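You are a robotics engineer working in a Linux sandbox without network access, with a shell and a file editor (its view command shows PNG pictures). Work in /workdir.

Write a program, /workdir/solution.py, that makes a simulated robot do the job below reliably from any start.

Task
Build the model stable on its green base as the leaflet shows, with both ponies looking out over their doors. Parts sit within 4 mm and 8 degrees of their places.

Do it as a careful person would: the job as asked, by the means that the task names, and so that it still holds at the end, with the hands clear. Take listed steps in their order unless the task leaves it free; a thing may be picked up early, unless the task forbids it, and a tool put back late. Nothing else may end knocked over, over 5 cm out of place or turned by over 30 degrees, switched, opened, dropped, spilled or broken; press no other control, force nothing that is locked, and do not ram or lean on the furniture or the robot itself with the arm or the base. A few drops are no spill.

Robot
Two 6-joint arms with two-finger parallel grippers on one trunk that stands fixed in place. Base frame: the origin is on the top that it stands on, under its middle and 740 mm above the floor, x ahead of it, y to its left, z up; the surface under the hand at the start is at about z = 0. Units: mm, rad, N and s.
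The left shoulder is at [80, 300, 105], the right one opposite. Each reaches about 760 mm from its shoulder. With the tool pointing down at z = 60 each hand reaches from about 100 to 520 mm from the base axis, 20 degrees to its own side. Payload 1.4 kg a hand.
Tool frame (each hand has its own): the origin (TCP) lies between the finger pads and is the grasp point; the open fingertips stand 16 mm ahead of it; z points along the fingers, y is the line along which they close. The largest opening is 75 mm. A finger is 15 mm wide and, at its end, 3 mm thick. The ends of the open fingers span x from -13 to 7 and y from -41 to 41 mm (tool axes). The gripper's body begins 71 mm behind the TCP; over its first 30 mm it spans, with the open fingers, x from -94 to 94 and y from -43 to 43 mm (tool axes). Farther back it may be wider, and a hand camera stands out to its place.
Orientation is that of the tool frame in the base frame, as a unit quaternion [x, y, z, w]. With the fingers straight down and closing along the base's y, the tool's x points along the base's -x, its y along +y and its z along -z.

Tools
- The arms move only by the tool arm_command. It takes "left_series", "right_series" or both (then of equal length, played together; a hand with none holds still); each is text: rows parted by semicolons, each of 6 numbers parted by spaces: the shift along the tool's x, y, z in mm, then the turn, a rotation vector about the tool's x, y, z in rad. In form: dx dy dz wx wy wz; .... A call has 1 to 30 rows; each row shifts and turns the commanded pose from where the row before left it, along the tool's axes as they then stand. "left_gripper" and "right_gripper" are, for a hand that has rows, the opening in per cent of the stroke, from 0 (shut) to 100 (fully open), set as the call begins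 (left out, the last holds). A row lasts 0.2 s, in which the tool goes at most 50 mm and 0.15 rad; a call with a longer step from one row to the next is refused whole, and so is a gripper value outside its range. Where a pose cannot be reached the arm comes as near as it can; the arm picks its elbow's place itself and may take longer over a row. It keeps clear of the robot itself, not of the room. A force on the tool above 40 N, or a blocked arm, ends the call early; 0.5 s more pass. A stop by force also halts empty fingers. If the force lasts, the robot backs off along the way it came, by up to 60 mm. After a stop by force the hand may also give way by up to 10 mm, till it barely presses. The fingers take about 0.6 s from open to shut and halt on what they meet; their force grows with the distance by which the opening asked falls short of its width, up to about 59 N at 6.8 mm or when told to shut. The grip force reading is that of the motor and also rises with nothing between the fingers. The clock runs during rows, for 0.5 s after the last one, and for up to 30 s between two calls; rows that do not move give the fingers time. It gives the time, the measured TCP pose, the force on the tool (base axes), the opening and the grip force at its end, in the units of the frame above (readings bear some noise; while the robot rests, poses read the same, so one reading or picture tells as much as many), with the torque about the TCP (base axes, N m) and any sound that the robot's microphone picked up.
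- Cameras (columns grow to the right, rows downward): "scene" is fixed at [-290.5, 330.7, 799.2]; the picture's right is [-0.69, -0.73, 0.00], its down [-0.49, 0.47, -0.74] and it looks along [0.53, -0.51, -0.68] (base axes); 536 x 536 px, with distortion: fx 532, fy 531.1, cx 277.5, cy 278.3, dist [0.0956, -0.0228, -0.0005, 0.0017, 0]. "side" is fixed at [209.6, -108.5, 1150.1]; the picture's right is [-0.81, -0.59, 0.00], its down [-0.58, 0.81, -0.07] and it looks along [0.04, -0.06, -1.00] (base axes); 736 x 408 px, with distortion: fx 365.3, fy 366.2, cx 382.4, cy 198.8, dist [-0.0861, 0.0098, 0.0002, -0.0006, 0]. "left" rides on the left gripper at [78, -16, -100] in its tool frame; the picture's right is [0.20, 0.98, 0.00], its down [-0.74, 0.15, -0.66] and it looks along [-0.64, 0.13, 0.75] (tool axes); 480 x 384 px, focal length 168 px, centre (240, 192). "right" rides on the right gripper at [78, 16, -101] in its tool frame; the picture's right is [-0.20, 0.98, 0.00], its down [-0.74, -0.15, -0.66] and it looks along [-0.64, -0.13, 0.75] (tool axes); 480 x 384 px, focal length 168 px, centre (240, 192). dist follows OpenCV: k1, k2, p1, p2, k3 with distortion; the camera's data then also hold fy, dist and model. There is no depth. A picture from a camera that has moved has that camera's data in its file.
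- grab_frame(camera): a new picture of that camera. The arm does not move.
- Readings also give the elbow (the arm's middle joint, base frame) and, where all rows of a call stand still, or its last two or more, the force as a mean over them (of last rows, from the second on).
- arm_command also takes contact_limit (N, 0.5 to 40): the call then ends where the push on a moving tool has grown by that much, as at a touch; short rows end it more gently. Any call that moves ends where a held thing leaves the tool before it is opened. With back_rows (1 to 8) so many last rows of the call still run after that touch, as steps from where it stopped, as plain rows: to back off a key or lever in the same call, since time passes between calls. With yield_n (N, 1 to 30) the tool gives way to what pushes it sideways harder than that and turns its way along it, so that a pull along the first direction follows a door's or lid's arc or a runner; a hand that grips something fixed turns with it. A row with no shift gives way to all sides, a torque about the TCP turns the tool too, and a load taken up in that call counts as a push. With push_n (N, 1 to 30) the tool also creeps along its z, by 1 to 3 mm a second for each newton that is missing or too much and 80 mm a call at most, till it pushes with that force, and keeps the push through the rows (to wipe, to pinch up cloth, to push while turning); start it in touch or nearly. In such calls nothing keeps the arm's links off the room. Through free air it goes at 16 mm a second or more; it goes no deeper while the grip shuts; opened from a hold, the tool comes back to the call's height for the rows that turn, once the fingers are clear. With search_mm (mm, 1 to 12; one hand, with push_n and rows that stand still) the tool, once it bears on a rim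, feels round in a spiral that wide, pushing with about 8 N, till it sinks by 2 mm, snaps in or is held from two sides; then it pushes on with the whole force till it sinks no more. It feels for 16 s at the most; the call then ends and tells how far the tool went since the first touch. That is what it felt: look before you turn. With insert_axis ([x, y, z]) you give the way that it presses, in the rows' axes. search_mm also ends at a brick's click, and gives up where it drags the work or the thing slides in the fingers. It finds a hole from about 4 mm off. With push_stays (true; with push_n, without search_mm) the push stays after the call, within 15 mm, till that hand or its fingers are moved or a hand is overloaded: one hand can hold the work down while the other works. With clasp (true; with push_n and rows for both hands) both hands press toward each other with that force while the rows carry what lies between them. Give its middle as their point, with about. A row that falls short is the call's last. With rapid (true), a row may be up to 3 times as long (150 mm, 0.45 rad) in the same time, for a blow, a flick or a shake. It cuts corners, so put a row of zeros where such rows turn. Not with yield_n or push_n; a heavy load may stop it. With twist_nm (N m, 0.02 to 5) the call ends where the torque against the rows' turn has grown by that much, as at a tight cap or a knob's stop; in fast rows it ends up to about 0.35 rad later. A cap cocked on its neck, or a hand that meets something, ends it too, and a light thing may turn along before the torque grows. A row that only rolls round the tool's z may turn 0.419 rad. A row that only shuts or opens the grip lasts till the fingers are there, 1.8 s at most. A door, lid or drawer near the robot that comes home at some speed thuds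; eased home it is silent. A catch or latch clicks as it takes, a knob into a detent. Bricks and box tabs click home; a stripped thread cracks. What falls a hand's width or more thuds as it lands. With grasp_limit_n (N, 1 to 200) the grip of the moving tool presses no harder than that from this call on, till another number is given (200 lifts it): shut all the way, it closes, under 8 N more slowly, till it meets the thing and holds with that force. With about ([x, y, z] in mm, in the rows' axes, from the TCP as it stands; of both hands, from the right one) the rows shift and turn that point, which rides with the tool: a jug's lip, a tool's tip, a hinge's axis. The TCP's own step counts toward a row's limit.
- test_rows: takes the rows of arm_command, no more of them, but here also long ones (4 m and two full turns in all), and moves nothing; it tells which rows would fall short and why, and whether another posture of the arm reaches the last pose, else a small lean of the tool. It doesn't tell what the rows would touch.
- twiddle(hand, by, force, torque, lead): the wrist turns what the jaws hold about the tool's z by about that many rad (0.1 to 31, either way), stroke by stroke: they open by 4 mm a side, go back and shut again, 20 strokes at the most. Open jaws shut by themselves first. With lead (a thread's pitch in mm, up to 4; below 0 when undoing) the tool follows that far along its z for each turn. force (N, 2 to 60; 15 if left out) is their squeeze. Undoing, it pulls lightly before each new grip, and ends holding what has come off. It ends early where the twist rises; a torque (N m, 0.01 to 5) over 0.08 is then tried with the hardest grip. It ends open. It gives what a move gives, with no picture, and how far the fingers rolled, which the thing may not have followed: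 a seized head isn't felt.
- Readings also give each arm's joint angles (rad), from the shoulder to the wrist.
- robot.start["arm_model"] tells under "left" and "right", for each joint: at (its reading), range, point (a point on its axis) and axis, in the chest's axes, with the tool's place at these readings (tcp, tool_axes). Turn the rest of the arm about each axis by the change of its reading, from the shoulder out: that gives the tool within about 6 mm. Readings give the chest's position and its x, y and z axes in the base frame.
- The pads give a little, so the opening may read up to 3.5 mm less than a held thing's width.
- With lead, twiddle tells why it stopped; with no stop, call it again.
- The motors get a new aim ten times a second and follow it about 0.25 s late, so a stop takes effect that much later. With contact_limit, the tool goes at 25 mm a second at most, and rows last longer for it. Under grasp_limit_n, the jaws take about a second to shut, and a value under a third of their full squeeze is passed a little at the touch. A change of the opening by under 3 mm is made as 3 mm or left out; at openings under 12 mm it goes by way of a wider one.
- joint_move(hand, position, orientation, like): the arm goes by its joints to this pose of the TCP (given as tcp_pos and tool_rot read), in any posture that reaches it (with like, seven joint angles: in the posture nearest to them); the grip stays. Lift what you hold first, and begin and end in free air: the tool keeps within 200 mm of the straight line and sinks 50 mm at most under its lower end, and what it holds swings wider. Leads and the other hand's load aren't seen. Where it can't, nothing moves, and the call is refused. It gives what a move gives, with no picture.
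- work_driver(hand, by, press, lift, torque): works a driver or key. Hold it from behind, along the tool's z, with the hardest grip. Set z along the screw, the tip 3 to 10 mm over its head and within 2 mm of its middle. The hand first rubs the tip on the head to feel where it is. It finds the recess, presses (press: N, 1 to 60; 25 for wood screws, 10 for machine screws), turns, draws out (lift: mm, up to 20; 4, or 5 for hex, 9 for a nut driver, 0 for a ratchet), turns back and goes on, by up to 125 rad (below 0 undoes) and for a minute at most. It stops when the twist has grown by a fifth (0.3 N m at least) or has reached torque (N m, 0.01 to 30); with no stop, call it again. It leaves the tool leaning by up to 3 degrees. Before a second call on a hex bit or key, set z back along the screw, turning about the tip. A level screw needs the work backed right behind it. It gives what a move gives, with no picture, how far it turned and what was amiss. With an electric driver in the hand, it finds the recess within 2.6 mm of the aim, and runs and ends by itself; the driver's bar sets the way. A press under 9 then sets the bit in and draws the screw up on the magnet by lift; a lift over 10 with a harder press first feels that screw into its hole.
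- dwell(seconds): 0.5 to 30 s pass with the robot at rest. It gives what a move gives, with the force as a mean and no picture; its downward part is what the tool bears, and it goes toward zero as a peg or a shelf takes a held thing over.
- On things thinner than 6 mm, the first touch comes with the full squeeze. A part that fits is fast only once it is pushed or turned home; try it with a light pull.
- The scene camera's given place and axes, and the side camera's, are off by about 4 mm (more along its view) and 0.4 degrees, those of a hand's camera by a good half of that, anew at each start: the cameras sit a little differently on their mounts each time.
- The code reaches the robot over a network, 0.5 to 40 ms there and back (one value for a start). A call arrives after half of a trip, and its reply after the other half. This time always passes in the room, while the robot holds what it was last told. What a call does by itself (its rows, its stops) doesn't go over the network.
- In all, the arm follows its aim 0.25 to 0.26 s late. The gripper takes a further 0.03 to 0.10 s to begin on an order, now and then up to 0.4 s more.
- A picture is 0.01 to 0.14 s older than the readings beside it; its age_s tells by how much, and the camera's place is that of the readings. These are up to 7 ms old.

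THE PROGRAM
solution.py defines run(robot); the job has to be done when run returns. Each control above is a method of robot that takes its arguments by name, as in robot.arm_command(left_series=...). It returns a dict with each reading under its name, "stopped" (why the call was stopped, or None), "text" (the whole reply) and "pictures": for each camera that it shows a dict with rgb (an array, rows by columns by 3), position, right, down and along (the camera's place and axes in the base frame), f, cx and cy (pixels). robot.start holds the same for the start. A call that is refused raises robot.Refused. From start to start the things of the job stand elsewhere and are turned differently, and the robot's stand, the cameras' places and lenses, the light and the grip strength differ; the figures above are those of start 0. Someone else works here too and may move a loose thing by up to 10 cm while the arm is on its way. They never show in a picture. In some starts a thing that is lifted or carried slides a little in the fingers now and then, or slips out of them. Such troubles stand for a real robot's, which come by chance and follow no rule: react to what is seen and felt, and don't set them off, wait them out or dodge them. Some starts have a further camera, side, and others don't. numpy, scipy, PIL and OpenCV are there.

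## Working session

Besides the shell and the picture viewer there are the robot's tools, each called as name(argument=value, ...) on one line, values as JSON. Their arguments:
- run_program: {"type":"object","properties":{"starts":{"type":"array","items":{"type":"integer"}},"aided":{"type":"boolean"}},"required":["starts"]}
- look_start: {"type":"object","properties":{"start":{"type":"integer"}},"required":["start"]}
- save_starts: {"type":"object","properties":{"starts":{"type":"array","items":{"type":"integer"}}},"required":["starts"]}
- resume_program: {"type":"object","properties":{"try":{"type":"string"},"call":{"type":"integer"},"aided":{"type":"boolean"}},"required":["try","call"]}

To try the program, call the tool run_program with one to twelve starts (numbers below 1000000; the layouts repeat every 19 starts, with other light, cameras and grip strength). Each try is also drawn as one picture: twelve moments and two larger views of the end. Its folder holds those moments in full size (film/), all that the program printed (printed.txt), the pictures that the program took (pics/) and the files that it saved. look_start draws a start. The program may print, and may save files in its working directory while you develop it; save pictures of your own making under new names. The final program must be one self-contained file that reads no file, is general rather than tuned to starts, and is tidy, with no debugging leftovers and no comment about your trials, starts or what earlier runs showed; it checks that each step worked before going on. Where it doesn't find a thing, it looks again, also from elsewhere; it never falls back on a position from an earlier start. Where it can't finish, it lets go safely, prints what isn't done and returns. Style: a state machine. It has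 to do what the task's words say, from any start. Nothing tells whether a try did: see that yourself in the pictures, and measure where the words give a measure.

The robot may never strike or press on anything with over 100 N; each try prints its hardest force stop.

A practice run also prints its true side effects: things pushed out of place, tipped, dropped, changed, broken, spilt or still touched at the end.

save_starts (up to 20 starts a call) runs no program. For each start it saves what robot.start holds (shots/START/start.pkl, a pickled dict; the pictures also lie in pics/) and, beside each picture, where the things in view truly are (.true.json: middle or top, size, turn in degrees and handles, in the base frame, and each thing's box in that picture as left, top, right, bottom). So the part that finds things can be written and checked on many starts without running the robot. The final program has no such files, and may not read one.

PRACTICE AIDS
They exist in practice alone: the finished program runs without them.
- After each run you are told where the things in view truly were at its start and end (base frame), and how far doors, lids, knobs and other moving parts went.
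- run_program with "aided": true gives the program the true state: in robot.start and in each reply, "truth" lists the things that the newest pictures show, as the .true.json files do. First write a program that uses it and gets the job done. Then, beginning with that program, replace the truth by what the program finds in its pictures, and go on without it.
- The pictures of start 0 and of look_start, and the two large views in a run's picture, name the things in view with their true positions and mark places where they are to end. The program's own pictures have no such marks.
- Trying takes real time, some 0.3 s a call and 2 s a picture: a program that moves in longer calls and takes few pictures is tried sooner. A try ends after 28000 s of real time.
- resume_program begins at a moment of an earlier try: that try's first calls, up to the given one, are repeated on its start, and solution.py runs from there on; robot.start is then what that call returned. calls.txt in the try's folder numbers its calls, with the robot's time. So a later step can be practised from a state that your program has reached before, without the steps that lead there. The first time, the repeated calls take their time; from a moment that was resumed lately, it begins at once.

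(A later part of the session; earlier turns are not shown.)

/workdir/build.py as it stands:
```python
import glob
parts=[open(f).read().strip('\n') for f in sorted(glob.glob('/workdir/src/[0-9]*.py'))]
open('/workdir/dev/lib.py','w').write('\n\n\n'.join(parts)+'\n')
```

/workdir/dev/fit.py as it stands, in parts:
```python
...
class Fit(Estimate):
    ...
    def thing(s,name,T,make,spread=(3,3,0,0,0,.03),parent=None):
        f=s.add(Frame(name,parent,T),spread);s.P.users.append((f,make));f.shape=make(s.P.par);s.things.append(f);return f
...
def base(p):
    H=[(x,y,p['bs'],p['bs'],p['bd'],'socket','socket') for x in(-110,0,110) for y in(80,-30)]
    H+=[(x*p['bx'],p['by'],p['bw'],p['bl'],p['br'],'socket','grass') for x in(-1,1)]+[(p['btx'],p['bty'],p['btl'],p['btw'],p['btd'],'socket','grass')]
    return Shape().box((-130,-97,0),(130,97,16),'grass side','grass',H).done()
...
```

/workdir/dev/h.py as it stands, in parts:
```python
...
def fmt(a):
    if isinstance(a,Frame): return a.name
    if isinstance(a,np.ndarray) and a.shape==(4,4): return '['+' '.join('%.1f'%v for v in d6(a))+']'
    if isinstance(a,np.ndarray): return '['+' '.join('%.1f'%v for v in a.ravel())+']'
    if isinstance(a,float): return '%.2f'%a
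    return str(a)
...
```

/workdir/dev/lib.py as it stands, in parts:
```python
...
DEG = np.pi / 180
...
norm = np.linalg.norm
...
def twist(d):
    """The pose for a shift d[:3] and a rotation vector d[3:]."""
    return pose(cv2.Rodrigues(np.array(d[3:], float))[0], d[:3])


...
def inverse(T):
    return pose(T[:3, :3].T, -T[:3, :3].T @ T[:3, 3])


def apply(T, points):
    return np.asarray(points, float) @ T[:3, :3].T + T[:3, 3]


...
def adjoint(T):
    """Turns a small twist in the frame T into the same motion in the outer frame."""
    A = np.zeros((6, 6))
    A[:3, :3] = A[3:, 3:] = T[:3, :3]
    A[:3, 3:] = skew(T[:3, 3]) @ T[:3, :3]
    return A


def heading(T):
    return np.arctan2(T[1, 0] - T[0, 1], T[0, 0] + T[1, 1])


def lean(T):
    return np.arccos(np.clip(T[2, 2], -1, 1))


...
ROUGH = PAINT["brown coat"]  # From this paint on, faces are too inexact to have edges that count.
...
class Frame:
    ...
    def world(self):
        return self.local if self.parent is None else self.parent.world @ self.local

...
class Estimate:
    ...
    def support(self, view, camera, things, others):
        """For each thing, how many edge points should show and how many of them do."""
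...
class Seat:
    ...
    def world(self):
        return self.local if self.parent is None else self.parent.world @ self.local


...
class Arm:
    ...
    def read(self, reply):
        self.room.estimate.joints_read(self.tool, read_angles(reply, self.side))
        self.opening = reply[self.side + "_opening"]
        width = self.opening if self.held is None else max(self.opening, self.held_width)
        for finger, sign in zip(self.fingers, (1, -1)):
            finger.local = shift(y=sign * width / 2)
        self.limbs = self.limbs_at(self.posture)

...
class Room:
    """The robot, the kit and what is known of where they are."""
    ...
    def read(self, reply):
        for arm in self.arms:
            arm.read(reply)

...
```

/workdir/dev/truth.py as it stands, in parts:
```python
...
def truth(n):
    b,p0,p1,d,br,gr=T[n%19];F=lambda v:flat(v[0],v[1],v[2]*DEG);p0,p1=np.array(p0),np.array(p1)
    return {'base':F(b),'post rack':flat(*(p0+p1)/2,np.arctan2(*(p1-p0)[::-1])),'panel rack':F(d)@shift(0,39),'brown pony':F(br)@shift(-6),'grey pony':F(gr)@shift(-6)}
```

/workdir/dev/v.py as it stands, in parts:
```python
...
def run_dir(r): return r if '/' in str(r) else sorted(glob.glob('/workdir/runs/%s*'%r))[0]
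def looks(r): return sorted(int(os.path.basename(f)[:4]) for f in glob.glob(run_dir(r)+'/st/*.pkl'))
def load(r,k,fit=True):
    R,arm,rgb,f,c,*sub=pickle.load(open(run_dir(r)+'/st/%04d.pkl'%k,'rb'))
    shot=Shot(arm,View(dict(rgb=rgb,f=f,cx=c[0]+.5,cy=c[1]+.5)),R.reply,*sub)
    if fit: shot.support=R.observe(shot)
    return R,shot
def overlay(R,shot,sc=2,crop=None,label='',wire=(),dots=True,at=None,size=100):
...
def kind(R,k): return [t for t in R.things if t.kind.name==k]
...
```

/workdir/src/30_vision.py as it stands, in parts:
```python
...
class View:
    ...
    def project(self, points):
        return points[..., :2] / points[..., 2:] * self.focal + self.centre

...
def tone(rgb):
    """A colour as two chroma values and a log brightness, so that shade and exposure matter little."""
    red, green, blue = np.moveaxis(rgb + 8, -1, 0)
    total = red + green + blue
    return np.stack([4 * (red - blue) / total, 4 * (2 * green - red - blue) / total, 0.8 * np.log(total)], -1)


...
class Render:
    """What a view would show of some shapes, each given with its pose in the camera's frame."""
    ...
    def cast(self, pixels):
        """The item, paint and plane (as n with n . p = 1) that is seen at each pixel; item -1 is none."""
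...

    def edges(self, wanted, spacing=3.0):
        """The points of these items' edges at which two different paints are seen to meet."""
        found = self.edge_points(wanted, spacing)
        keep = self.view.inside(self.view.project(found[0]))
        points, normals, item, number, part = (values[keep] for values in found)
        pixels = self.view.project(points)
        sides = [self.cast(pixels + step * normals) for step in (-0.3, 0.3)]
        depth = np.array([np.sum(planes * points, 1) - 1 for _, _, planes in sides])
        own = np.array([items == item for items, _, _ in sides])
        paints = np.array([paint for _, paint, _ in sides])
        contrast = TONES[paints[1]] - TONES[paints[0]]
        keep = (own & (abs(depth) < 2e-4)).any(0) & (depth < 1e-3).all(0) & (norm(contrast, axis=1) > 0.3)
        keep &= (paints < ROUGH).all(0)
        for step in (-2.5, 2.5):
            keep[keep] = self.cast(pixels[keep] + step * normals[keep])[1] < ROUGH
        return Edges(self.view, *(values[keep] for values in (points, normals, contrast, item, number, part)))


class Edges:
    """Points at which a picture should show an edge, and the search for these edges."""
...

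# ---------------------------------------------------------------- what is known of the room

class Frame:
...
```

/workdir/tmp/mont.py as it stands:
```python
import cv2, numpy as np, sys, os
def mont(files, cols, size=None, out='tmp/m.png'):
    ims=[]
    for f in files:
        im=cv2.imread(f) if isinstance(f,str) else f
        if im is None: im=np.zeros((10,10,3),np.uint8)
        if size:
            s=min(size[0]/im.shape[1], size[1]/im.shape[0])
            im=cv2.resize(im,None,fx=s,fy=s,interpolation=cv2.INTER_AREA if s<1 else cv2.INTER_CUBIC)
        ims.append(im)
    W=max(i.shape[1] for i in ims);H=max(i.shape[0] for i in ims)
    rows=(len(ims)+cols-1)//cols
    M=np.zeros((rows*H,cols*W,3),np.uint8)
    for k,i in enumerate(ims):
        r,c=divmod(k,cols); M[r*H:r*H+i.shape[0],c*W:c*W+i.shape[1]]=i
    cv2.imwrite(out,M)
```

```bash
cd /workdir; for s in 106 107 108 109; do echo == $s; grep -c RETRY runs/026_start$s/log.txt; grep -v "^ " runs/026_start$s/log.txt | tail -13 | cut -c1-140; done; for s in 101 102 106 107 108 109; do echo == $s; awk '/=====/{printf "\n%s %s%s %s|", $1,$3,$4,($0~/False/?"relay":"")} /RETRY/{printf " R"} /UNFIT/{printf " u"} /STOP/{printf " STOP"} /SOUND/{printf " SOUND"}' runs/026_start$s/log.txt | tr '\n' ' '; echo; done
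```

```text
== 106
14
1002 hold [5.9 -0.2 49.2 -1.1 -169.9 -0.3]
1004 hover [-2.0 19.1 14.9 18.7] [19.1 15.5 0.2]
1006 hover [0.1 16.6 17.3 16.2] [19.8 15.7 0.4]
1008 hover [-1.5 16.4 14.3 16.0] [19.3 14.9 0.4]
1010 hover [-1.1 16.9 14.7 16.4] [19.3 15.0 0.7]
1012 hover [-1.0 16.9 15.0 16.4] [19.4 15.2 0.7]
1014 dip [-5.1 33.2 16.7 32.5] [23.5 14.5 1.3]
1016 push [-8.4 27.7 15.2 27.1] [22.5 13.8 1.3]
1016 RETRY
1016 failed [-8.4 27.7 15.2 27.1] [22.5 13.8 1.3]
1017 CRASH Traceback (most recent call last):
lib.Trouble: the vane does not go in

== 107
11
572 STOP None right hand out of reach, approached as far as the arm can: row 1 (row 1: the arm would meet the robot's body; short by 17.0 mm
573 hover [4.2 2.8 23.1 -1.6] [-15.3 -16.2 -0.3]
574 STOP None right hand out of reach, approached as far as the arm can: row 1 (row 1: the arm would meet the robot's body; short by 15.0 mm
575 hover [4.0 3.9 21.8 -2.6] [-15.6 -16.2 -0.2]
576 STOP None right hand out of reach, approached as far as the arm can: row 1 (row 1: the arm would meet the robot's body; short by 17.0 mm
577 dip [4.0 3.9 21.7 -2.6] [-15.5 -16.2 -0.2]
578 STOP None right hand out of reach, approached as far as the arm can: row 1 (row 1: the arm would meet the robot's body; short by 15.0 mm
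579 push [4.0 3.9 21.7 -2.6] [-15.5 -16.2 -0.2]
579 RETRY
579 failed [4.0 3.9 21.7 -2.6] [-15.5 -16.2 -0.2]
580 CRASH Traceback (most recent call last):
lib.Trouble: the post does not go in

== 108
1
708 signs [-1.0 0.0]
712 refit door 0.49 0.51
712 hold [-8.7 0.3 65.5 -0.1 -162.9 0.4]
714 hover [1.9 -0.3 5.7 -0.1] [-0.2 -4.0 0.1]
716 dip [1.9 0.2 -2.3 0.2] [0.3 -3.9 -0.0]
718 push [-1.7 -0.5 -3.2 -0.6] [-0.1 -3.5 -0.1]
720 righted [-4.1 -0.9 -11.8 -1.7] [0.6 0.3 -0.4]
722 lower [-1.8 -0.7 -38.9 -1.0] [0.2 0.4 -0.2]
724 lower [-3.3 -0.8 -74.6 -1.3] [0.6 0.4 -0.3]
726 lower [-2.8 -0.8 -94.5 -1.4] [-0.4 -0.3 -0.3]
726 CRASH Traceback (most recent call last):
lib.Trouble: the door sticks

== 109
10
238 RETRY
238 failed [2.6 0.3 -2.4 -0.3] [-0.5 -0.4 0.0]
240 refit grey pony 0.65 0.64
240 hold [14.1 1.3 42.6 178.6 -0.1 -13.7]
242 hover [2.6 4.8 6.3 -3.4] [-12.2 -5.2 0.2]
244 dip [5.2 3.5 -3.0 -1.9] [-12.4 -5.9 0.2]
246 push [2.9 1.7 -2.9 -0.2] [-12.9 -6.3 0.1]
248 righted [3.0 0.1 -2.4 -0.1] [-0.3 -0.6 0.0]
248 RETRY
248 failed [3.0 0.1 -2.4 -0.1] [-0.3 -0.6 0.0]
249 CRASH Traceback (most recent call last):
lib.Trouble: the grey pony does not go in

== 101
 57 trough[55.0 | STOP STOP STOP R STOP 100 brownpony relay| 126 brownpony | R 169 greypony | 201 post[-110.0 | 234 post[-110.0 | 271 post[0.0 | 306 post[110.0 | 344 post[0.0 | 385 post[110.0 relay| 419 post[110.0 | 455 divider[0.0 | 494 wall[-110.0 |
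== 102
 57 trough[55.0 | 90 brownpony | 126 greypony | 159 post[-110.0 | R R R 226 post[0.0 | R R 280 post[-110.0 | 317 post[110.0 | 353 post[0.0 | 390 post[110.0 | 425 divider[0.0 | 462 wall[-55.0 | 505 wall[-110.0 | 542 wall[55.0 relay| 579 wall[55.0 |
== 106
 58 trough[55.0 | 91 brownpony | 123 greypony | 155 post[-110.0 | 188 post[-110.0 | 224 post[0.0 | 259 post[110.0 | R R R R 337 post[0.0 | 378 post[110.0 relay| 410 post[110.0 | 447 divider[0.0 | 486 wall[-110.0 | 527 wall[-55.0 | 572 wall[55.0 relay| 604 wall[55.0 | 648 wall[110.0 relay| 680 wall[110.0 | 723 door[-55.0 | 761 door[55.0 | 804 roof[0.0 | 841 vane[0.0 relay| R R R R R R R R R R
== 107
 58 trough[55.0 | 90 greypony | 122 brownpony relay| 149 brownpony | 184 post[110.0 | 216 post[110.0 | 250 post[0.0 | 284 post[-110.0 | 322 post[0.0 | 358 post[-110.0 relay| R 404 post[-110.0 | STOP STOP STOP STOP STOP STOP STOP STOP R STOP STOP STOP STOP STOP STOP STOP R STOP STOP STOP STOP STOP STOP STOP R STOP STOP STOP STOP STOP STOP STOP R STOP STOP STOP STOP STOP STOP STOP R STOP STOP STOP STOP STOP STOP STOP R STOP STOP STOP STOP STOP STOP STOP R STOP STOP STOP STOP STOP STOP STOP R STOP STOP STOP STOP STOP STOP STOP R STOP STOP STOP STOP STOP STOP STOP R
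== 108
 57 trough[55.0 | 90 brownpony relay| 116 brownpony | R 161 greypony relay| 187 greypony | 221 post[-110.0 | 254 post[-110.0 | 288 post[0.0 | 325 post[110.0 | 361 post[0.0 | 401 post[110.0 | 442 divider[0.0 | 479 wall[-110.0 | 524 wall[-55.0 | 563 wall[55.0 | 605 wall[110.0 | 652 door[-55.0 | 695 door[55.0 |
== 109
 57 trough[55.0 | 90 brownpony | 126 greypony | R R R R R R R R R R
```

```bash
cd /workdir; cat >> dev/v.py <<'E'
@functools.cache
def truths(r):
    out={};f=open(run_dir(r)+'/truth.pkl','rb')
    try:
        while True: k,t=pickle.load(f);out[k]=t['things'] if isinstance(t,dict) else t
    except EOFError: return out
NAMES={'stable base':('base',8),'grooved post':('post',58.5),'red wall':('wall',50),'stall divider':('divider',50),'green half door':('door',28),'brown pony':('brown pony',39),'grey pony':('grey pony',39),'toy trough':('trough',10),'stable roof':('roof',35)}
def true_of(r,k,thing):
    c=[t for t in truths(r).get(k,[]) if NAMES.get(t['name'],(t['name'],0))[0]==thing.name]
    if not c: return None
    mid=apply(thing.world,(5.5*('pony' in thing.name),0,NAMES.get(c[0]['name'],(0,0))[1]));t=min(c,key=lambda t:norm(t['centre']-mid))
    return t,mid
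def err(r,k,R,thing):
    x=true_of(r,k,thing)
    if x is None: return '-'
    t,mid=x;p=360/thing.kind.turns
    return 'true %s yaw %s tilt %s | est-true %s %.1f'%(t['centre'],t['yaw'],t.get('tilt'),fmt(mid-t['centre']),(heading(thing.world)/DEG-t['yaw']+p/2)%p-p/2)
E
./r - <<'E'
from v import *
import collections
names=collections.Counter()
for s in (100,101,102,104,105,106,107,108,109,111):
    T=truths('026_start%d'%s);last={};out=[]
    for k,ts in T.items():
        for t in ts:
            names[t['name']]+=1
            if t['name'] in ('grooved post','red wall','green half door','stall divider'): continue
            p=np.r_[t['centre'],t['yaw']]
            if t['name'] in last:
                k0,q=last[t['name']]
                if q[2]==p[2] and norm((p-q)[:2])>8 and (t['name']!='stable base' or k>57) : out.append('%s %d-%d %s'%(t['name'],k0,k,fmt(p-q)))
            last[t['name']]=k,p
    print(s,out[:8])
print(names)
E
```

```text
100 []
101 []
102 []
104 []
105 []
106 []
107 []
108 []
109 []
111 []
Counter({'grooved post': 10254, 'red wall': 6836, 'green half door': 3418, 'stable base': 1709, 'stall divider': 1709, 'brown pony': 1709, 'grey pony': 1709})
```

```bash
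cd /workdir; ./r - <<'E'
from v import *
ims=[]
for r,ks in (('026_start100',(43,45)),('026_start105',(43,45))):
    for k in ks:
        R,shot=load(r,k,True)
        ims.append(overlay(R,shot,sc=5,at=shot.arm.tool.world[:3,3],size=(130,100),dots=False,label='%s %d'%(r[-3:],k)))
        print(r,k,fmt(inverse(R.base.world)@shot.arm.tool.world),shot.arm.opening,err(r,k,R,R.base))
mont(ims,2)
E
```

```text
026_start100 43 [-11.8 -68.0 40.6 -0.1 160.0 0.1] 70.3 true [269.0, 246.0, 8.0] yaw -89.0 tilt 0 | est-true [-0.3 -2.6 0.0] -0.2
026_start100 45 [-9.9 -67.1 33.3 -0.9 160.9 0.4] 70.0 true [269.0, 246.0, 8.0] yaw -89.0 tilt 0 | est-true [-0.2 -3.0 0.0] -0.4
026_start105 43 [-13.5 -68.5 40.5 0.2 160.0 -0.7] 70.5 true [332.0, -263.0, 8.0] yaw 88.0 tilt 0 | est-true [-0.5 -0.3 0.0] 0.4
026_start105 45 [-9.6 -69.3 33.6 0.3 160.0 -1.0] 70.5 true [332.0, -263.0, 8.0] yaw 88.0 tilt 0 | est-true [-0.7 0.1 0.0] 0.4
```

View /workdir/tmp/m.png

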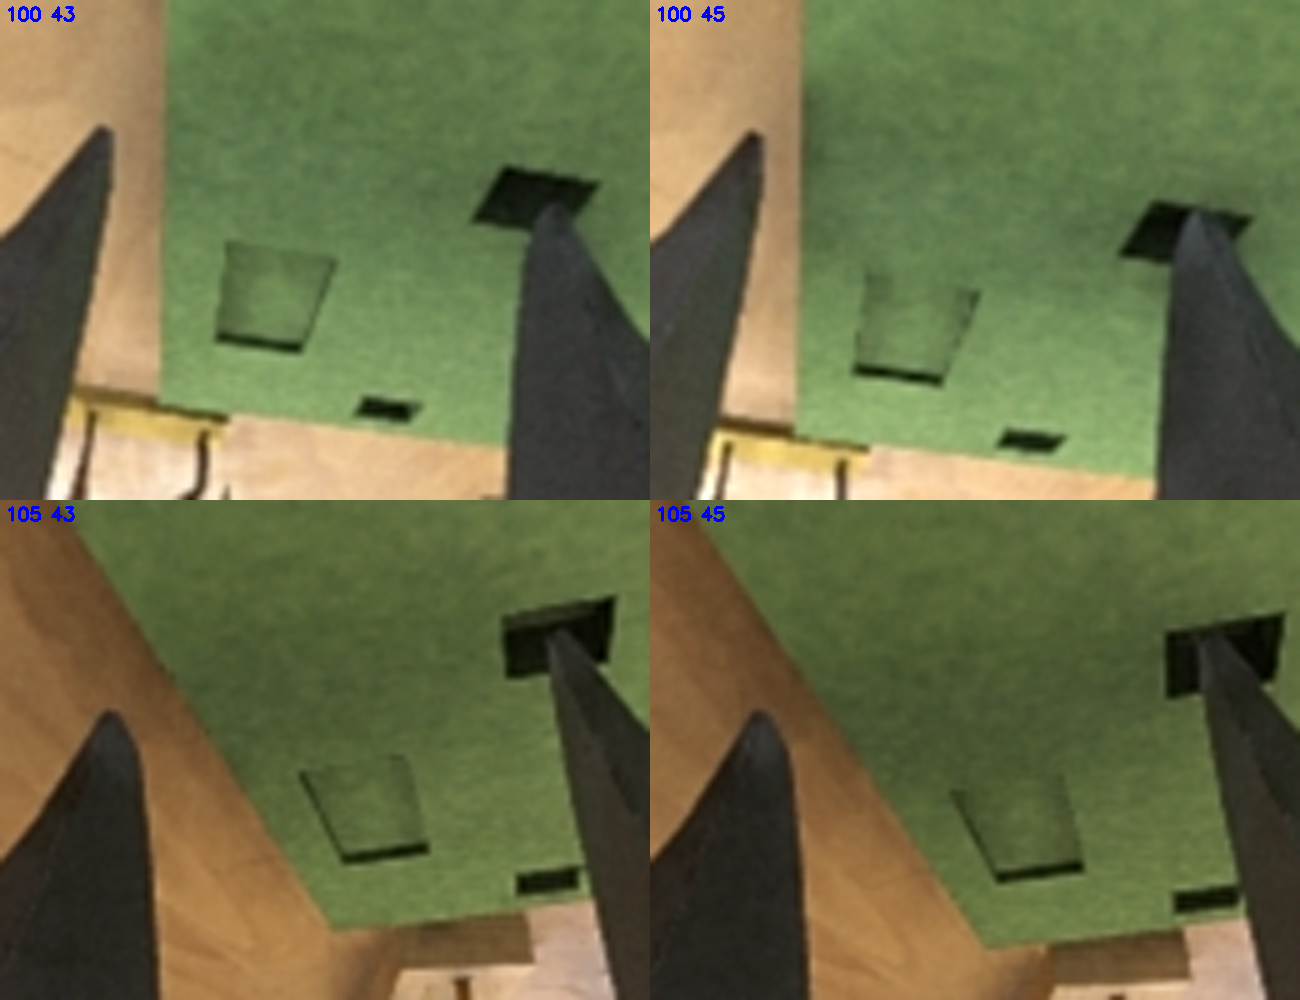

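```bash
cd /workdir; ./r - <<'E'
from v import *
Room.note=lambda *a:0
def show(r,a,b):
    print('--',r)
    for k in looks(r):
        if a<=k<=b:
            R,shot=load(r,k,True);A=shot.arm
            t=A.held or t
            print(k,t.name,err(r,k,R,t),'F',R.reply[A.side+'_wrist_force'],'op',A.opening,'z %.1f'%A.tool.world[2,3],shot.support.get(t))
show('026_start101',512,530)
show('026_start102',612,618)
show('026_start108',680,695)
show('026_start108',720,726)
show('026_start109',140,152)
E
```

```text
-- 026_start101
512 wall true [408.0, -187.0, 180.0] yaw -40.0 tilt 5 | est-true [-0.0 -2.8 6.1] -0.6 F [0.5, 0.3, -1.7] op 3.9 z 193.7 (np.int64(126), np.int64(69))
514 wall true [410.0, -187.0, 174.0] yaw -41.0 tilt 6 | est-true [-0.2 -2.8 6.5] -0.1 F [0.5, -0.3, 0.5] op 3.9 z 188.1 (np.int64(125), np.int64(75))
516 wall true [411.0, -188.0, 174.0] yaw -41.0 tilt 6 | est-true [-0.7 -2.5 6.5] -0.5 F [0.7, 1.0, 0.6] op 3.9 z 188.2 (np.int64(125), np.int64(73))
518 wall true [411.0, -189.0, 174.0] yaw -41.0 tilt 6 | est-true [-1.0 -2.3 6.6] -0.4 F [1.5, 1.0, -0.4] op 3.9 z 188.2 (np.int64(126), np.int64(73))
520 wall true [410.0, -189.0, 166.0] yaw -41.0 tilt 6 | est-true [-0.7 -2.6 6.0] -0.4 F [1.6, 0.4, 1.1] op 3.9 z 179.7 (np.int64(127), np.int64(72))
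522 wall true [407.0, -187.0, 165.0] yaw -41.0 tilt 6 | est-true [-1.1 -1.4 6.7] -0.1 F [3.4, 0.3, 1.3] op 3.9 z 179.5 (np.int64(124), np.int64(70))
524 wall true [407.0, -186.0, 153.0] yaw -41.0 tilt 2 | est-true [-0.7 -2.7 6.3] 0.1 F [0.1, 0.8, -0.2] op 3.9 z 167.3 (np.int64(114), np.int64(63))
526 wall true [409.0, -189.0, 124.0] yaw -40.0 tilt 2 | est-true [-0.4 -2.5 6.7] -0.7 F [1.8, 0.3, -0.5] op 3.9 z 138.7 (np.int64(91), np.int64(41))
528 wall true [409.0, -189.0, 90.0] yaw -41.0 tilt 2 | est-true [-0.8 -3.5 6.1] 0.2 F [2.9, 1.1, 0.1] op 3.9 z 104.2 (np.int64(60), np.int64(17))
530 wall true [411.0, -190.0, 66.0] yaw -40.0 tilt 1 | est-true [-0.9 -2.6 6.1] -0.4 F [0.7, 0.0, 10.1] op 3.9 z 80.1 (np.int64(18), np.int64(1))
-- 026_start102
612 wall true [447.0, -348.0, 152.0] yaw 63.0 tilt 4 | est-true [0.5 0.4 9.5] 0.1 F [0.2, -0.1, -0.3] op 4.2 z 167.7 (np.int64(93), np.int64(62))
614 wall true [447.0, -345.0, 121.0] yaw 63.0 tilt 4 | est-true [0.4 -0.1 8.9] -0.0 F [2.1, -1.0, 0.4] op 4.2 z 136.1 (np.int64(58), np.int64(35))
616 wall true [447.0, -346.0, 91.0] yaw 63.0 tilt 4 | est-true [-0.1 1.4 8.0] -0.2 F [1.2, -1.8, 0.8] op 4.2 z 105.2 (np.int64(35), np.int64(15))
618 wall true [447.0, -346.0, 68.0] yaw 63.0 tilt 3 | est-true [0.5 1.8 8.4] -0.5 F [0.2, -1.6, 9.5] op 4.2 z 82.5 (np.int64(11), np.int64(1))
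-- 026_start108
681 door true [353.0, -227.0, 151.0] yaw 43.0 tilt 4 | est-true [1.2 0.4 -0.1] 0.6 F [1.6, 0.8, 1.0] op 4.0 z 177.9 (np.int64(44), np.int64(27))
683 door true [355.0, -226.0, 140.0] yaw 43.0 tilt 1 | est-true [0.7 1.1 -0.3] 0.5 F [-2.3, 0.5, -2.4] op 4.0 z 168.7 (np.int64(41), np.int64(29))
685 door true [355.0, -225.0, 111.0] yaw 44.0 tilt 1 | est-true [0.9 1.4 0.1] 0.3 F [3.2, 0.8, 2.0] op 4.0 z 140.0 (np.int64(27), np.int64(14))
687 door true [355.0, -222.0, 75.0] yaw 44.0 tilt 0 | est-true [0.9 1.3 0.1] 0.4 F [-0.9, -0.3, 0.5] op 4.0 z 104.1 (np.int64(11), np.int64(5))
689 door true [356.0, -223.0, 44.0] yaw 44.0 tilt 0 | est-true [0.1 2.0 0.6] 0.1 F [0.5, -0.5, 3.9] op 4.0 z 73.6 (np.int64(0), np.int64(0))
693 door true [356.0, -223.0, 44.0] yaw 44.0 tilt 0 | est-true [0.1 2.0 0.6] 0.1 F [0.2, 0.1, -0.5] op 13.0 z 135.3 None
695 door true [356.0, -223.0, 44.0] yaw 44.0 tilt 0 | est-true [0.1 2.0 0.6] 0.1 F [-0.7, -1.6, -1.2] op 13.0 z 160.0 None
-- 026_start108
720 door true [275.0, -304.0, 138.0] yaw 44.0 tilt 1 | est-true [0.8 -1.1 -0.4] -0.1 F [-0.3, 0.5, 1.0] op 3.9 z 169.9 (np.int64(37), np.int64(26))
722 door true [277.0, -303.0, 111.0] yaw 44.0 tilt 1 | est-true [0.5 -0.6 -0.3] 0.3 F [1.2, -0.8, 1.1] op 3.9 z 143.1 (np.int64(24), np.int64(15))
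724 door true [276.0, -303.0, 75.0] yaw 43.0 tilt 0 | est-true [0.3 -0.0 0.1] 0.8 F [1.2, -0.9, 0.7] op 3.9 z 107.4 (np.int64(7), np.int64(0))
726 door true [276.0, -302.0, 56.0] yaw 43.0 tilt 1 | est-true [0.3 -0.3 -0.2] 0.7 F [-0.3, -1.1, 12.6] op 3.9 z 87.8 (np.int64(1), np.int64(1))
-- 026_start109
141 grey pony true [158.0, -21.0, 47.0] yaw -178.0 tilt 1 | est-true [1.7 -0.4 -1.9] -0.3 F [0.0, 0.4, -1.5] op 14.7 z 53.8 (np.int64(49), np.int64(24))
144 grey pony true [252.0, 152.0, 83.0] yaw 109.0 tilt 13 | est-true [1.2 -0.4 -1.5] -1.0 F [1.2, -2.3, 0.7] op 14.7 z 88.8 (np.int64(49), np.int64(27))
146 grey pony true [253.0, 149.0, 68.0] yaw 108.0 tilt 13 | est-true [-0.3 2.6 -0.1] 0.1 F [0.8, -0.4, 0.5] op 14.7 z 73.4 (np.int64(52), np.int64(35))
148 grey pony true [253.0, 149.0, 64.0] yaw 108.0 tilt 13 | est-true [-0.1 2.3 0.7] 0.3 F [-0.9, 0.3, 0.4] op 14.7 z 70.1 (np.int64(52), np.int64(38))
150 grey pony true [253.0, 151.0, 56.0] yaw 109.0 tilt 12 | est-true [-0.0 1.7 0.4] -0.5 F [0.1, -0.7, 1.9] op 14.7 z 61.6 (np.int64(51), np.int64(33))
152 grey pony true [252.0, 147.0, 56.0] yaw 108.0 tilt 13 | est-true [-0.8 1.7 0.8] 0.2 F [-0.5, 2.5, -0.4] op 14.7 z 61.6 (np.int64(51), np.int64(41))
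```

```bash
cd /workdir; ./r - <<'E'
from v import *
Room.note=lambda *a:0
r='026_start101';ims=[]
for k in looks(r):
    if 500<=k<=512:
        R,shot=load(r,k,True);A=shot.arm
        if A.held:
            print(k,err(r,k,R,A.held),shot.support[A.held],A.opening)
            ims.append(overlay(R,shot,sc=4,crop=(170,20,150,240),dots=False,label=k));ims.append(overlay(R,shot,sc=4,crop=(170,20,150,240),dots=True,label=k))
mont(ims,4)
E
```

```text
509 true [253.0, 61.0, 76.0] yaw -4.0 tilt 0 | est-true [0.8 -1.5 0.1] 0.1 (np.int64(127), np.int64(84)) 3.9
512 true [408.0, -187.0, 180.0] yaw -40.0 tilt 5 | est-true [-0.0 -2.8 6.1] -0.6 (np.int64(126), np.int64(69)) 3.9
```

View /workdir/tmp/m.png

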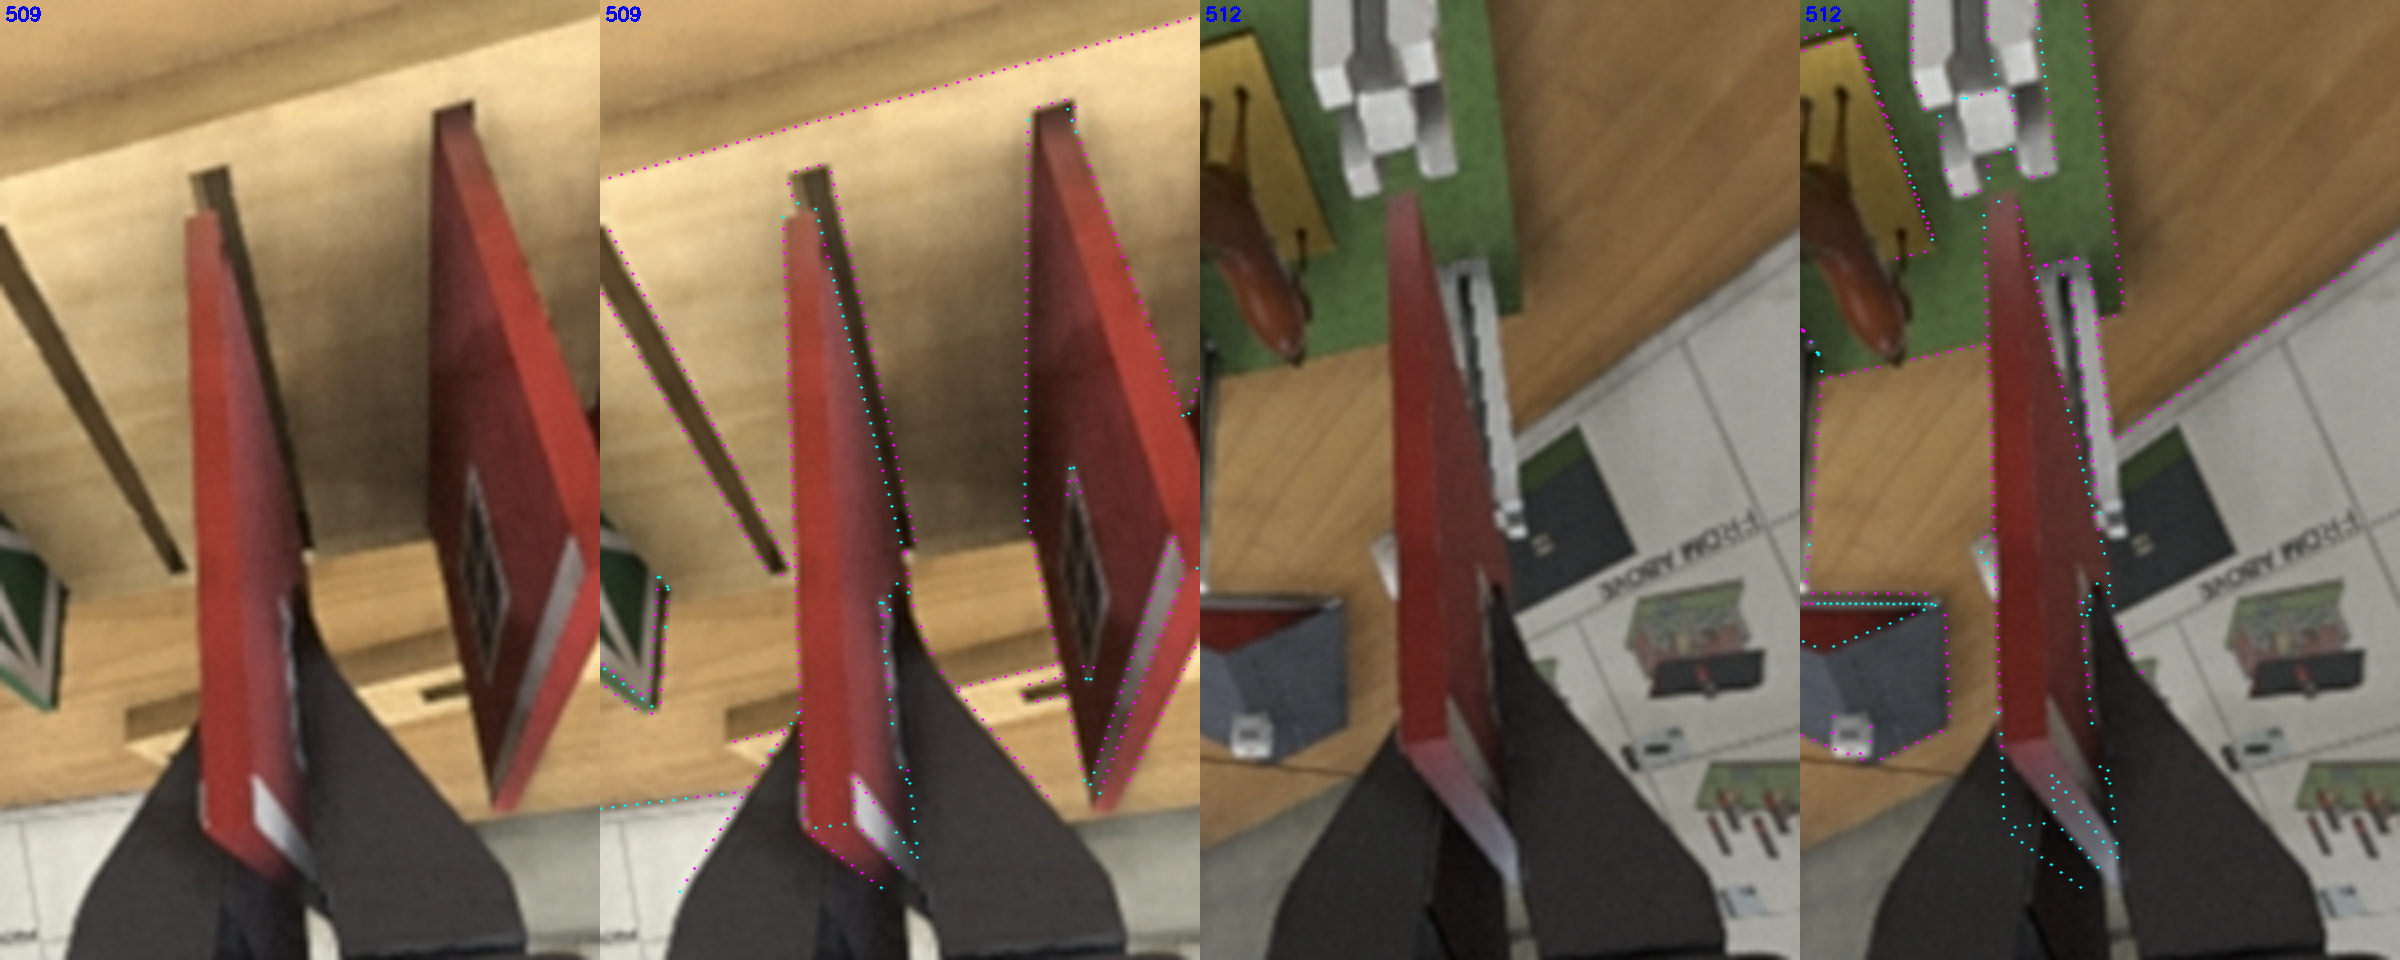

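```bash
cd /workdir; cat > tmp/slips.py <<'E'
from v import *
Room.note=lambda *a:0
for r in sys.argv[1:]:
    prev=None;n=0;out=[]
    for k in looks(r):
        R,arm,*_=pickle.load(open(run_dir(r)+'/st/%04d.pkl'%k,'rb'))
        t=arm.held
        if t is None: prev=None;continue
        x=true_of(r,k,t)
        if x is None: continue
        c=apply(inverse(arm.tool.world),x[0]['centre'])
        if prev is None: n+=1;k0=k;t0=R.reply['time']
        elif norm(c-prev)>3.6: out.append('%s@%d(+%d,%.0fs) %s'%(t.name,k,k-k0,R.reply['time']-t0,fmt(arm.tool.world[:3,:3]@(c-prev))))
        prev=c
    print(r,n,out)
E
./r tmp/slips.py 026_start101 026_start102 026_start106 026_start107 026_start108 026_start109 026_start111
```

```text
026_start101 12 ['brown pony@116(+3,7s) [3.0 -2.3 0.2]', 'post@289(+3,9s) [0.3 4.2 -0.6]', 'post@325(+4,11s) [-0.9 3.1 -2.1]', 'post@363(+4,10s) [3.4 3.6 -3.1]', 'post@401(+3,6s) [0.7 3.1 -2.3]', 'wall@512(+3,6s) [-0.6 1.9 -3.9]']
026_start102 13 ['brown pony@107(+4,9s) [-2.0 -3.7 -0.0]', 'grey pony@143(+4,10s) [-3.5 -1.8 1.2]', 'post@187(+15,15s) [-0.5 -3.5 -3.5]', 'post@195(+23,21s) [0.4 3.5 1.6]', 'post@205(+33,28s) [0.6 4.5 1.6]', 'post@215(+43,36s) [-0.1 5.4 0.3]', 'post@217(+45,42s) [-0.3 -4.9 -1.2]', 'post@219(+47,43s) [0.6 1.2 4.1]', 'post@249(+9,12s) [0.2 3.5 1.3]']
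026_start106 18 ['post@242(+4,9s) [-0.7 4.8 0.3]', 'post@278(+4,10s) [-1.5 3.8 -0.2]', 'post@356(+4,10s) [5.4 2.2 0.0]', 'post@429(+4,10s) [-0.2 4.0 0.5]', 'divider@465(+3,7s) [-2.2 2.7 1.6]', 'wall@504(+3,7s) [-2.2 2.1 2.9]', 'wall@546(+4,9s) [-0.8 -0.1 3.8]', 'wall@699(+4,10s) [-1.4 2.7 2.7]']
026_start107 10 ['brown pony@138(+3,7s) [1.6 3.6 -0.0]', 'post@232(+3,7s) [2.3 3.3 0.8]', 'post@392(+21,23s) [-1.6 -3.7 2.1]']
026_start108 17 []
026_start109 2 []
026_start111 1 []
```

```bash
cd /workdir; python - <<'E'
def sub(f,a,b):
    s=open(f).read();assert s.count(a)>=1,(f,a);open(f,'w').write(s.replace(a,b,1))
V='src/30_vision.py'
sub(V,'''    def edges(self, wanted, spacing=3.0):
        """The points of these items' edges at which two different paints are seen to meet."""''','''    def edges(self, wanted, spacing=3.0, any_background=False):
        """The points of these items' edges at which two different paints are seen to meet."""''')
sub(V,'''        keep = (own & (abs(depth) < 2e-4)).any(0) & (depth < 1e-3).all(0) & (norm(contrast, axis=1) > 0.3)
        keep &= (paints < ROUGH).all(0)
        for step in (-2.5, 2.5):
            keep[keep] = self.cast(pixels[keep] + step * normals[keep])[1] < ROUGH
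''','''        keep = (own & (abs(depth) < 2e-4)).any(0) & (depth < 1e-3).all(0)
        if any_background:
            keep &= ((norm(contrast, axis=1) > 0.3) | ~own.all(0)) & ((paints < ROUGH) | ~own).all(0)
        else:
            keep &= (norm(contrast, axis=1) > 0.3) & (paints < ROUGH).all(0)
            for step in (-2.5, 2.5):
                keep[keep] = self.cast(pixels[keep] + step * normals[keep])[1] < ROUGH
''')
sub(V,'''# ---------------------------------------------------------------- what is known of the room
''','''def match_outline(view, shape, seen, others, root, random):
    """Seeks a shape near a pose in the camera's frame, even where it has moved far in the picture. The columns of root
    are its likely twists in its own frame. Tells the best twist and the shares of the outline shown there and before."""
    tones = tone(view.rgb)

    def shown(edges, twists, blur):
        """How much of each edge point shows after each of these twists."""
        own = apply(inverse(seen), edges.points)
        moved = own @ Rotation.from_rotvec(twists[:, 3:]).as_matrix().transpose(0, 2, 1) + twists[:, None, :3]
        pixels = view.project(apply(seen, moved))
        sides = [cv2.remap(tones, (pixels + step * edges.normals).astype(np.float32), None, cv2.INTER_LINEAR,
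                           borderMode=cv2.BORDER_REPLICATE) for step in (-blur, blur)]
        return np.tanh(norm(sides[1] - sides[0], axis=2) / (0.25 * blur))

    def outline(change):
        edges = Render(view, [(shape, seen @ twist(change))] + others).edges([0], 2.0, any_background=True)
        edges.points = apply(seen @ inverse(seen @ twist(change)), edges.points)
        return edges

    def climb(best, widths):
        edges = outline(root @ best)
        if len(edges.item) < 10:
            return best, 0.0
        best = best[None]
        for width in widths:
            tries = np.vstack([best, best[random.integers(len(best), size=600)] + width * random.normal(size=(600, len(best[0])))
                               * random.random((600, 1))])
            scores = shown(edges, tries @ root.T, 0.7 + width).mean(1) - 0.004 * np.sum(tries ** 2, 1)
            best = tries[np.argsort(-scores)[:10]]
        return best[0], scores.max()

    start = np.zeros(root.shape[1])
    best, _ = climb(start, (2.5, 1.5, 0.8, 0.4, 0.2))
    best, score = climb(best, (0.8, 0.4, 0.2, 0.1))
    return root @ best, score, climb(start, (0.08, 0.05))[1]


# ---------------------------------------------------------------- what is known of the room
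''')
E
python build.py; cat > tmp/s2.py <<'E'
from v import *
Room.note=lambda *a:0
def seek(R,shot):
    arm=shot.arm;t=arm.held;back=inverse(arm.camera.world)
    root=adjoint(inverse(t.local))[:,[0,2,4]]*(3,3,.06)
    d,s1,s0=match_outline(shot.view,t.shape,back@t.world,[(f.shape,back@f.world) for f in arm.fingers],root,R.estimate.random)
    return d,s1,s0
if __name__=='__main__':
  for r in sys.argv[1:]:
    L={int(l.split()[0]):l.split()[1] for l in open(run_dir(r)+'/log.txt') if l[0].isdigit() and l.split()[1] in('hold','in','righted')}
    t0=time.time();n=0
    for k in looks(r):
        if L.get(k)!='hold': continue
        R,shot=load(r,k,False);t=shot.arm.held;n+=1
        d,s1,s0=seek(R,shot);t.local0=t.local;e0=err(r,k,R,t).split('|')[-1][9:];t.local=t.local@twist(d);x=true_of(r,k,t)
        if s1-s0>.02 or norm(d[:3])>2: print(r[-3:],k,t.name,'%.2f %.2f'%(s0,s1),fmt(d*[1,1,1,57,57,57]),e0,'->',err(r,k,R,t).split('|')[-1][9:],'tilt %.1f'%(lean(t.world)/DEG),x and x[0]['tilt'])
    print(n,(time.time()-t0)/n)
E
./r tmp/s2.py 026_start101 026_start102 026_start108 026_start109
```

```text
101 116 brown pony 0.61 0.61 [-1.5 -0.0 2.0 0.0 1.2 0.0]  [-1.0 2.4 -1.4] 0.8 ->  [-1.3 1.9 0.4] 0.8 tilt 2.0 1
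101 142 brown pony 0.80 0.88 [-1.0 0.0 -2.6 0.0 7.2 0.0]  [-0.7 0.5 -2.3] 0.0 ->  [-3.4 3.8 -5.5] -0.7 tilt 12.0 13
101 152 brown pony 0.88 0.96 [-2.1 -0.0 1.4 -0.0 0.8 0.0]  [-1.7 0.9 1.5] -0.1 ->  [-0.5 -0.1 2.8] -0.1 tilt 1.3 2
101 185 grey pony 0.85 0.89 [1.1 0.0 3.1 0.0 0.6 -0.0]  [-1.4 -0.6 0.3] -0.5 ->  [-2.8 -0.4 3.4] -0.5 tilt 13.5 12
101 363 post 0.86 0.91 [-4.5 -0.0 -4.1 0.0 3.8 -0.0]  [-0.1 -3.9 3.7] -2.1 ->  [0.2 -2.6 -0.4] -2.7 tilt 19.9 22
101 512 wall 0.85 0.95 [3.4 0.0 -6.6 0.0 -2.3 0.0]  [0.2 -3.1 5.5] -0.6 ->  [1.5 -4.3 -1.0] -0.6 tilt 5.7 5
15 0.12354156176249186
102 107 brown pony 0.90 0.90 [1.8 -0.0 2.1 0.0 2.9 -0.0]  [4.2 1.8 -1.9] -0.6 ->  [0.8 3.0 0.1] -0.9 tilt 13.2 14
102 263 post 0.93 0.96 [-3.3 -0.1 -2.9 -0.0 1.4 0.0]  [1.6 1.0 1.9] -1.5 ->  [3.3 0.1 -1.0] -1.5 tilt 2.1 2
102 336 post 0.96 0.98 [-0.9 0.0 -1.1 -0.0 0.3 0.0]  [2.5 -1.1 1.1] -3.0 ->  [2.8 -0.9 -0.0] -3.0 tilt 22.1 23
102 596 wall 0.88 0.86 [4.2 -0.2 -9.8 0.0 -3.3 0.1]  [0.8 -0.1 8.9] -0.9 ->  [1.9 1.6 -0.9] -0.8 tilt 6.8 8
19 0.13946351252104106
108 132 brown pony 0.87 0.89 [2.0 0.0 2.2 0.0 4.9 -0.0]  [1.6 1.7 -3.1] -0.2 ->  [-2.2 5.1 -1.0] -0.7 tilt 12.7 14
108 142 brown pony 0.90 0.98 [-2.1 0.0 1.1 -0.0 -0.1 0.0]  [-1.2 2.8 1.7] 0.3 ->  [0.3 1.2 2.9] 0.3 tilt 1.0 1
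108 203 grey pony 0.84 0.89 [1.9 0.0 2.2 -0.0 5.1 -0.0]  [2.2 1.6 -2.6] -0.5 ->  [-1.7 5.0 -0.5] -1.1 tilt 12.5 14
108 306 post 0.94 0.96 [-1.1 -0.0 -1.9 -0.0 1.7 -0.0]  [1.3 1.8 0.8] 3.3 ->  [0.8 0.7 -0.8] 3.5 tilt 21.0 22
108 380 post 0.93 0.94 [-1.8 -0.0 -1.6 -0.0 1.3 -0.0]  [1.5 -2.1 1.1] -3.3 ->  [1.9 -1.9 -0.5] -3.5 tilt 22.0 23
108 420 post 0.93 0.93 [-2.2 -0.0 -2.2 -0.0 1.6 -0.0]  [0.6 -0.6 -0.5] -2.6 ->  [0.9 -0.0 -2.7] -2.9 tilt 22.6 24
108 582 wall 0.89 0.97 [1.3 0.0 4.4 0.0 -0.4 0.0]  [0.9 -0.1 -5.1] -0.3 ->  [1.8 0.8 -0.7] -0.3 tilt 3.9 4
19 0.09905083555924266
109 109 brown pony 0.79 0.81 [2.5 -0.0 3.0 -0.0 -0.9 -0.0]  [0.0 -0.5 -2.5] -0.4 ->  [-1.1 0.8 0.7] -0.3 tilt 13.7 14
109 144 grey pony 0.80 0.87 [0.4 -0.0 -0.4 0.0 6.0 -0.1]  [1.4 -0.7 -1.7] -0.9 ->  [0.2 3.7 -2.5] -1.7 tilt 12.6 13
109 156 grey pony 0.93 0.94 [2.2 0.0 2.6 -0.0 -1.0 0.0]  [-1.2 3.3 1.5] -0.0 ->  [-1.8 4.8 4.2] -0.0 tilt 1.6 0
109 166 grey pony 0.85 0.90 [4.9 0.0 4.1 -0.0 -2.2 0.0]  [-1.9 1.5 0.6] -0.1 ->  [-3.0 4.9 4.8] -0.1 tilt 1.2 0
109 178 grey pony 0.91 0.93 [2.1 0.0 0.7 -0.0 -2.3 0.0]  [-1.1 3.8 2.7] 0.3 ->  [-1.3 4.3 3.5] 0.3 tilt 2.2 2
109 188 grey pony 0.89 0.92 [-2.7 0.0 2.4 -0.0 -0.6 0.0]  [-1.1 4.1 3.3] 0.3 ->  [-0.1 1.2 5.8] 0.3 tilt 0.6 1
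109 198 grey pony 0.91 0.92 [2.3 -0.0 0.5 -0.0 -3.4 -0.0]  [-0.5 4.4 1.9] 0.3 ->  [-0.4 4.3 2.7] 0.3 tilt 3.4 2
109 220 grey pony 0.88 0.91 [-2.7 0.0 -1.7 0.0 5.8 0.1]  [-0.8 2.7 2.5] -0.7 ->  [-0.8 4.2 0.2] -1.2 tilt 12.1 14
12 0.057535688082377114
```

```bash
cd /workdir; ./r - <<'E'
from v import *
Room.note=lambda *a:0
r='026_start109';ims=[]
for k in (137,141,144,146,154,166):
        R,shot=load(r,k,True);A=shot.arm;t=R.ponies[1]
        print(k,err(r,k,R,t),shot.support[t],fmt(t.local),err(r,k,R,R.base)[-22:])
        for d in (0,1): ims.append(overlay(R,shot,sc=4,crop=(170,70,120,130),dots=d,label=k))
mont(ims,4)
E
```

```text
137 true [158.0, -22.0, 39.0] yaw -179.0 tilt 0 | est-true [1.3 -0.2 0.0] 0.5 (np.int64(50), np.int64(38)) [164.8 -22.0 0.0 0.0 -0.0 -178.5] rue [0.1 0.7 -0.0] 0.4
141 true [158.0, -21.0, 47.0] yaw -178.0 tilt 1 | est-true [1.7 -0.4 -1.9] -0.3 (np.int64(49), np.int64(24)) [12.0 -1.0 46.4 -178.5 0.5 15.3] rue [0.1 0.7 -0.0] 0.3
144 true [252.0, 152.0, 83.0] yaw 109.0 tilt 13 | est-true [1.2 -0.4 -1.5] -1.0 (np.int64(49), np.int64(27)) [12.1 -1.0 46.0 -178.4 0.3 15.5] rue [0.3 0.8 -0.0] 0.1
146 true [253.0, 149.0, 68.0] yaw 108.0 tilt 13 | est-true [-0.3 2.6 -0.1] 0.1 (np.int64(52), np.int64(35)) [16.2 -1.1 43.4 -178.1 0.3 19.2] rue [0.3 0.7 -0.0] 0.4
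154 true [257.0, 152.0, 55.0] yaw 108.0 tilt 1 | est-true [-0.5 3.0 1.2] 0.3 (np.int64(50), np.int64(42)) [15.4 -1.1 42.2 -178.5 0.4 14.2] rue [0.0 0.0 -0.0] 0.5
166 true [255.0, 150.0, 61.0] yaw 108.0 tilt 0 | est-true [-1.8 2.1 0.7] -0.1 (np.int64(53), np.int64(26)) [17.0 -0.5 41.8 -178.4 0.3 18.5] e [-0.6 -0.6 -0.0] 0.3
```

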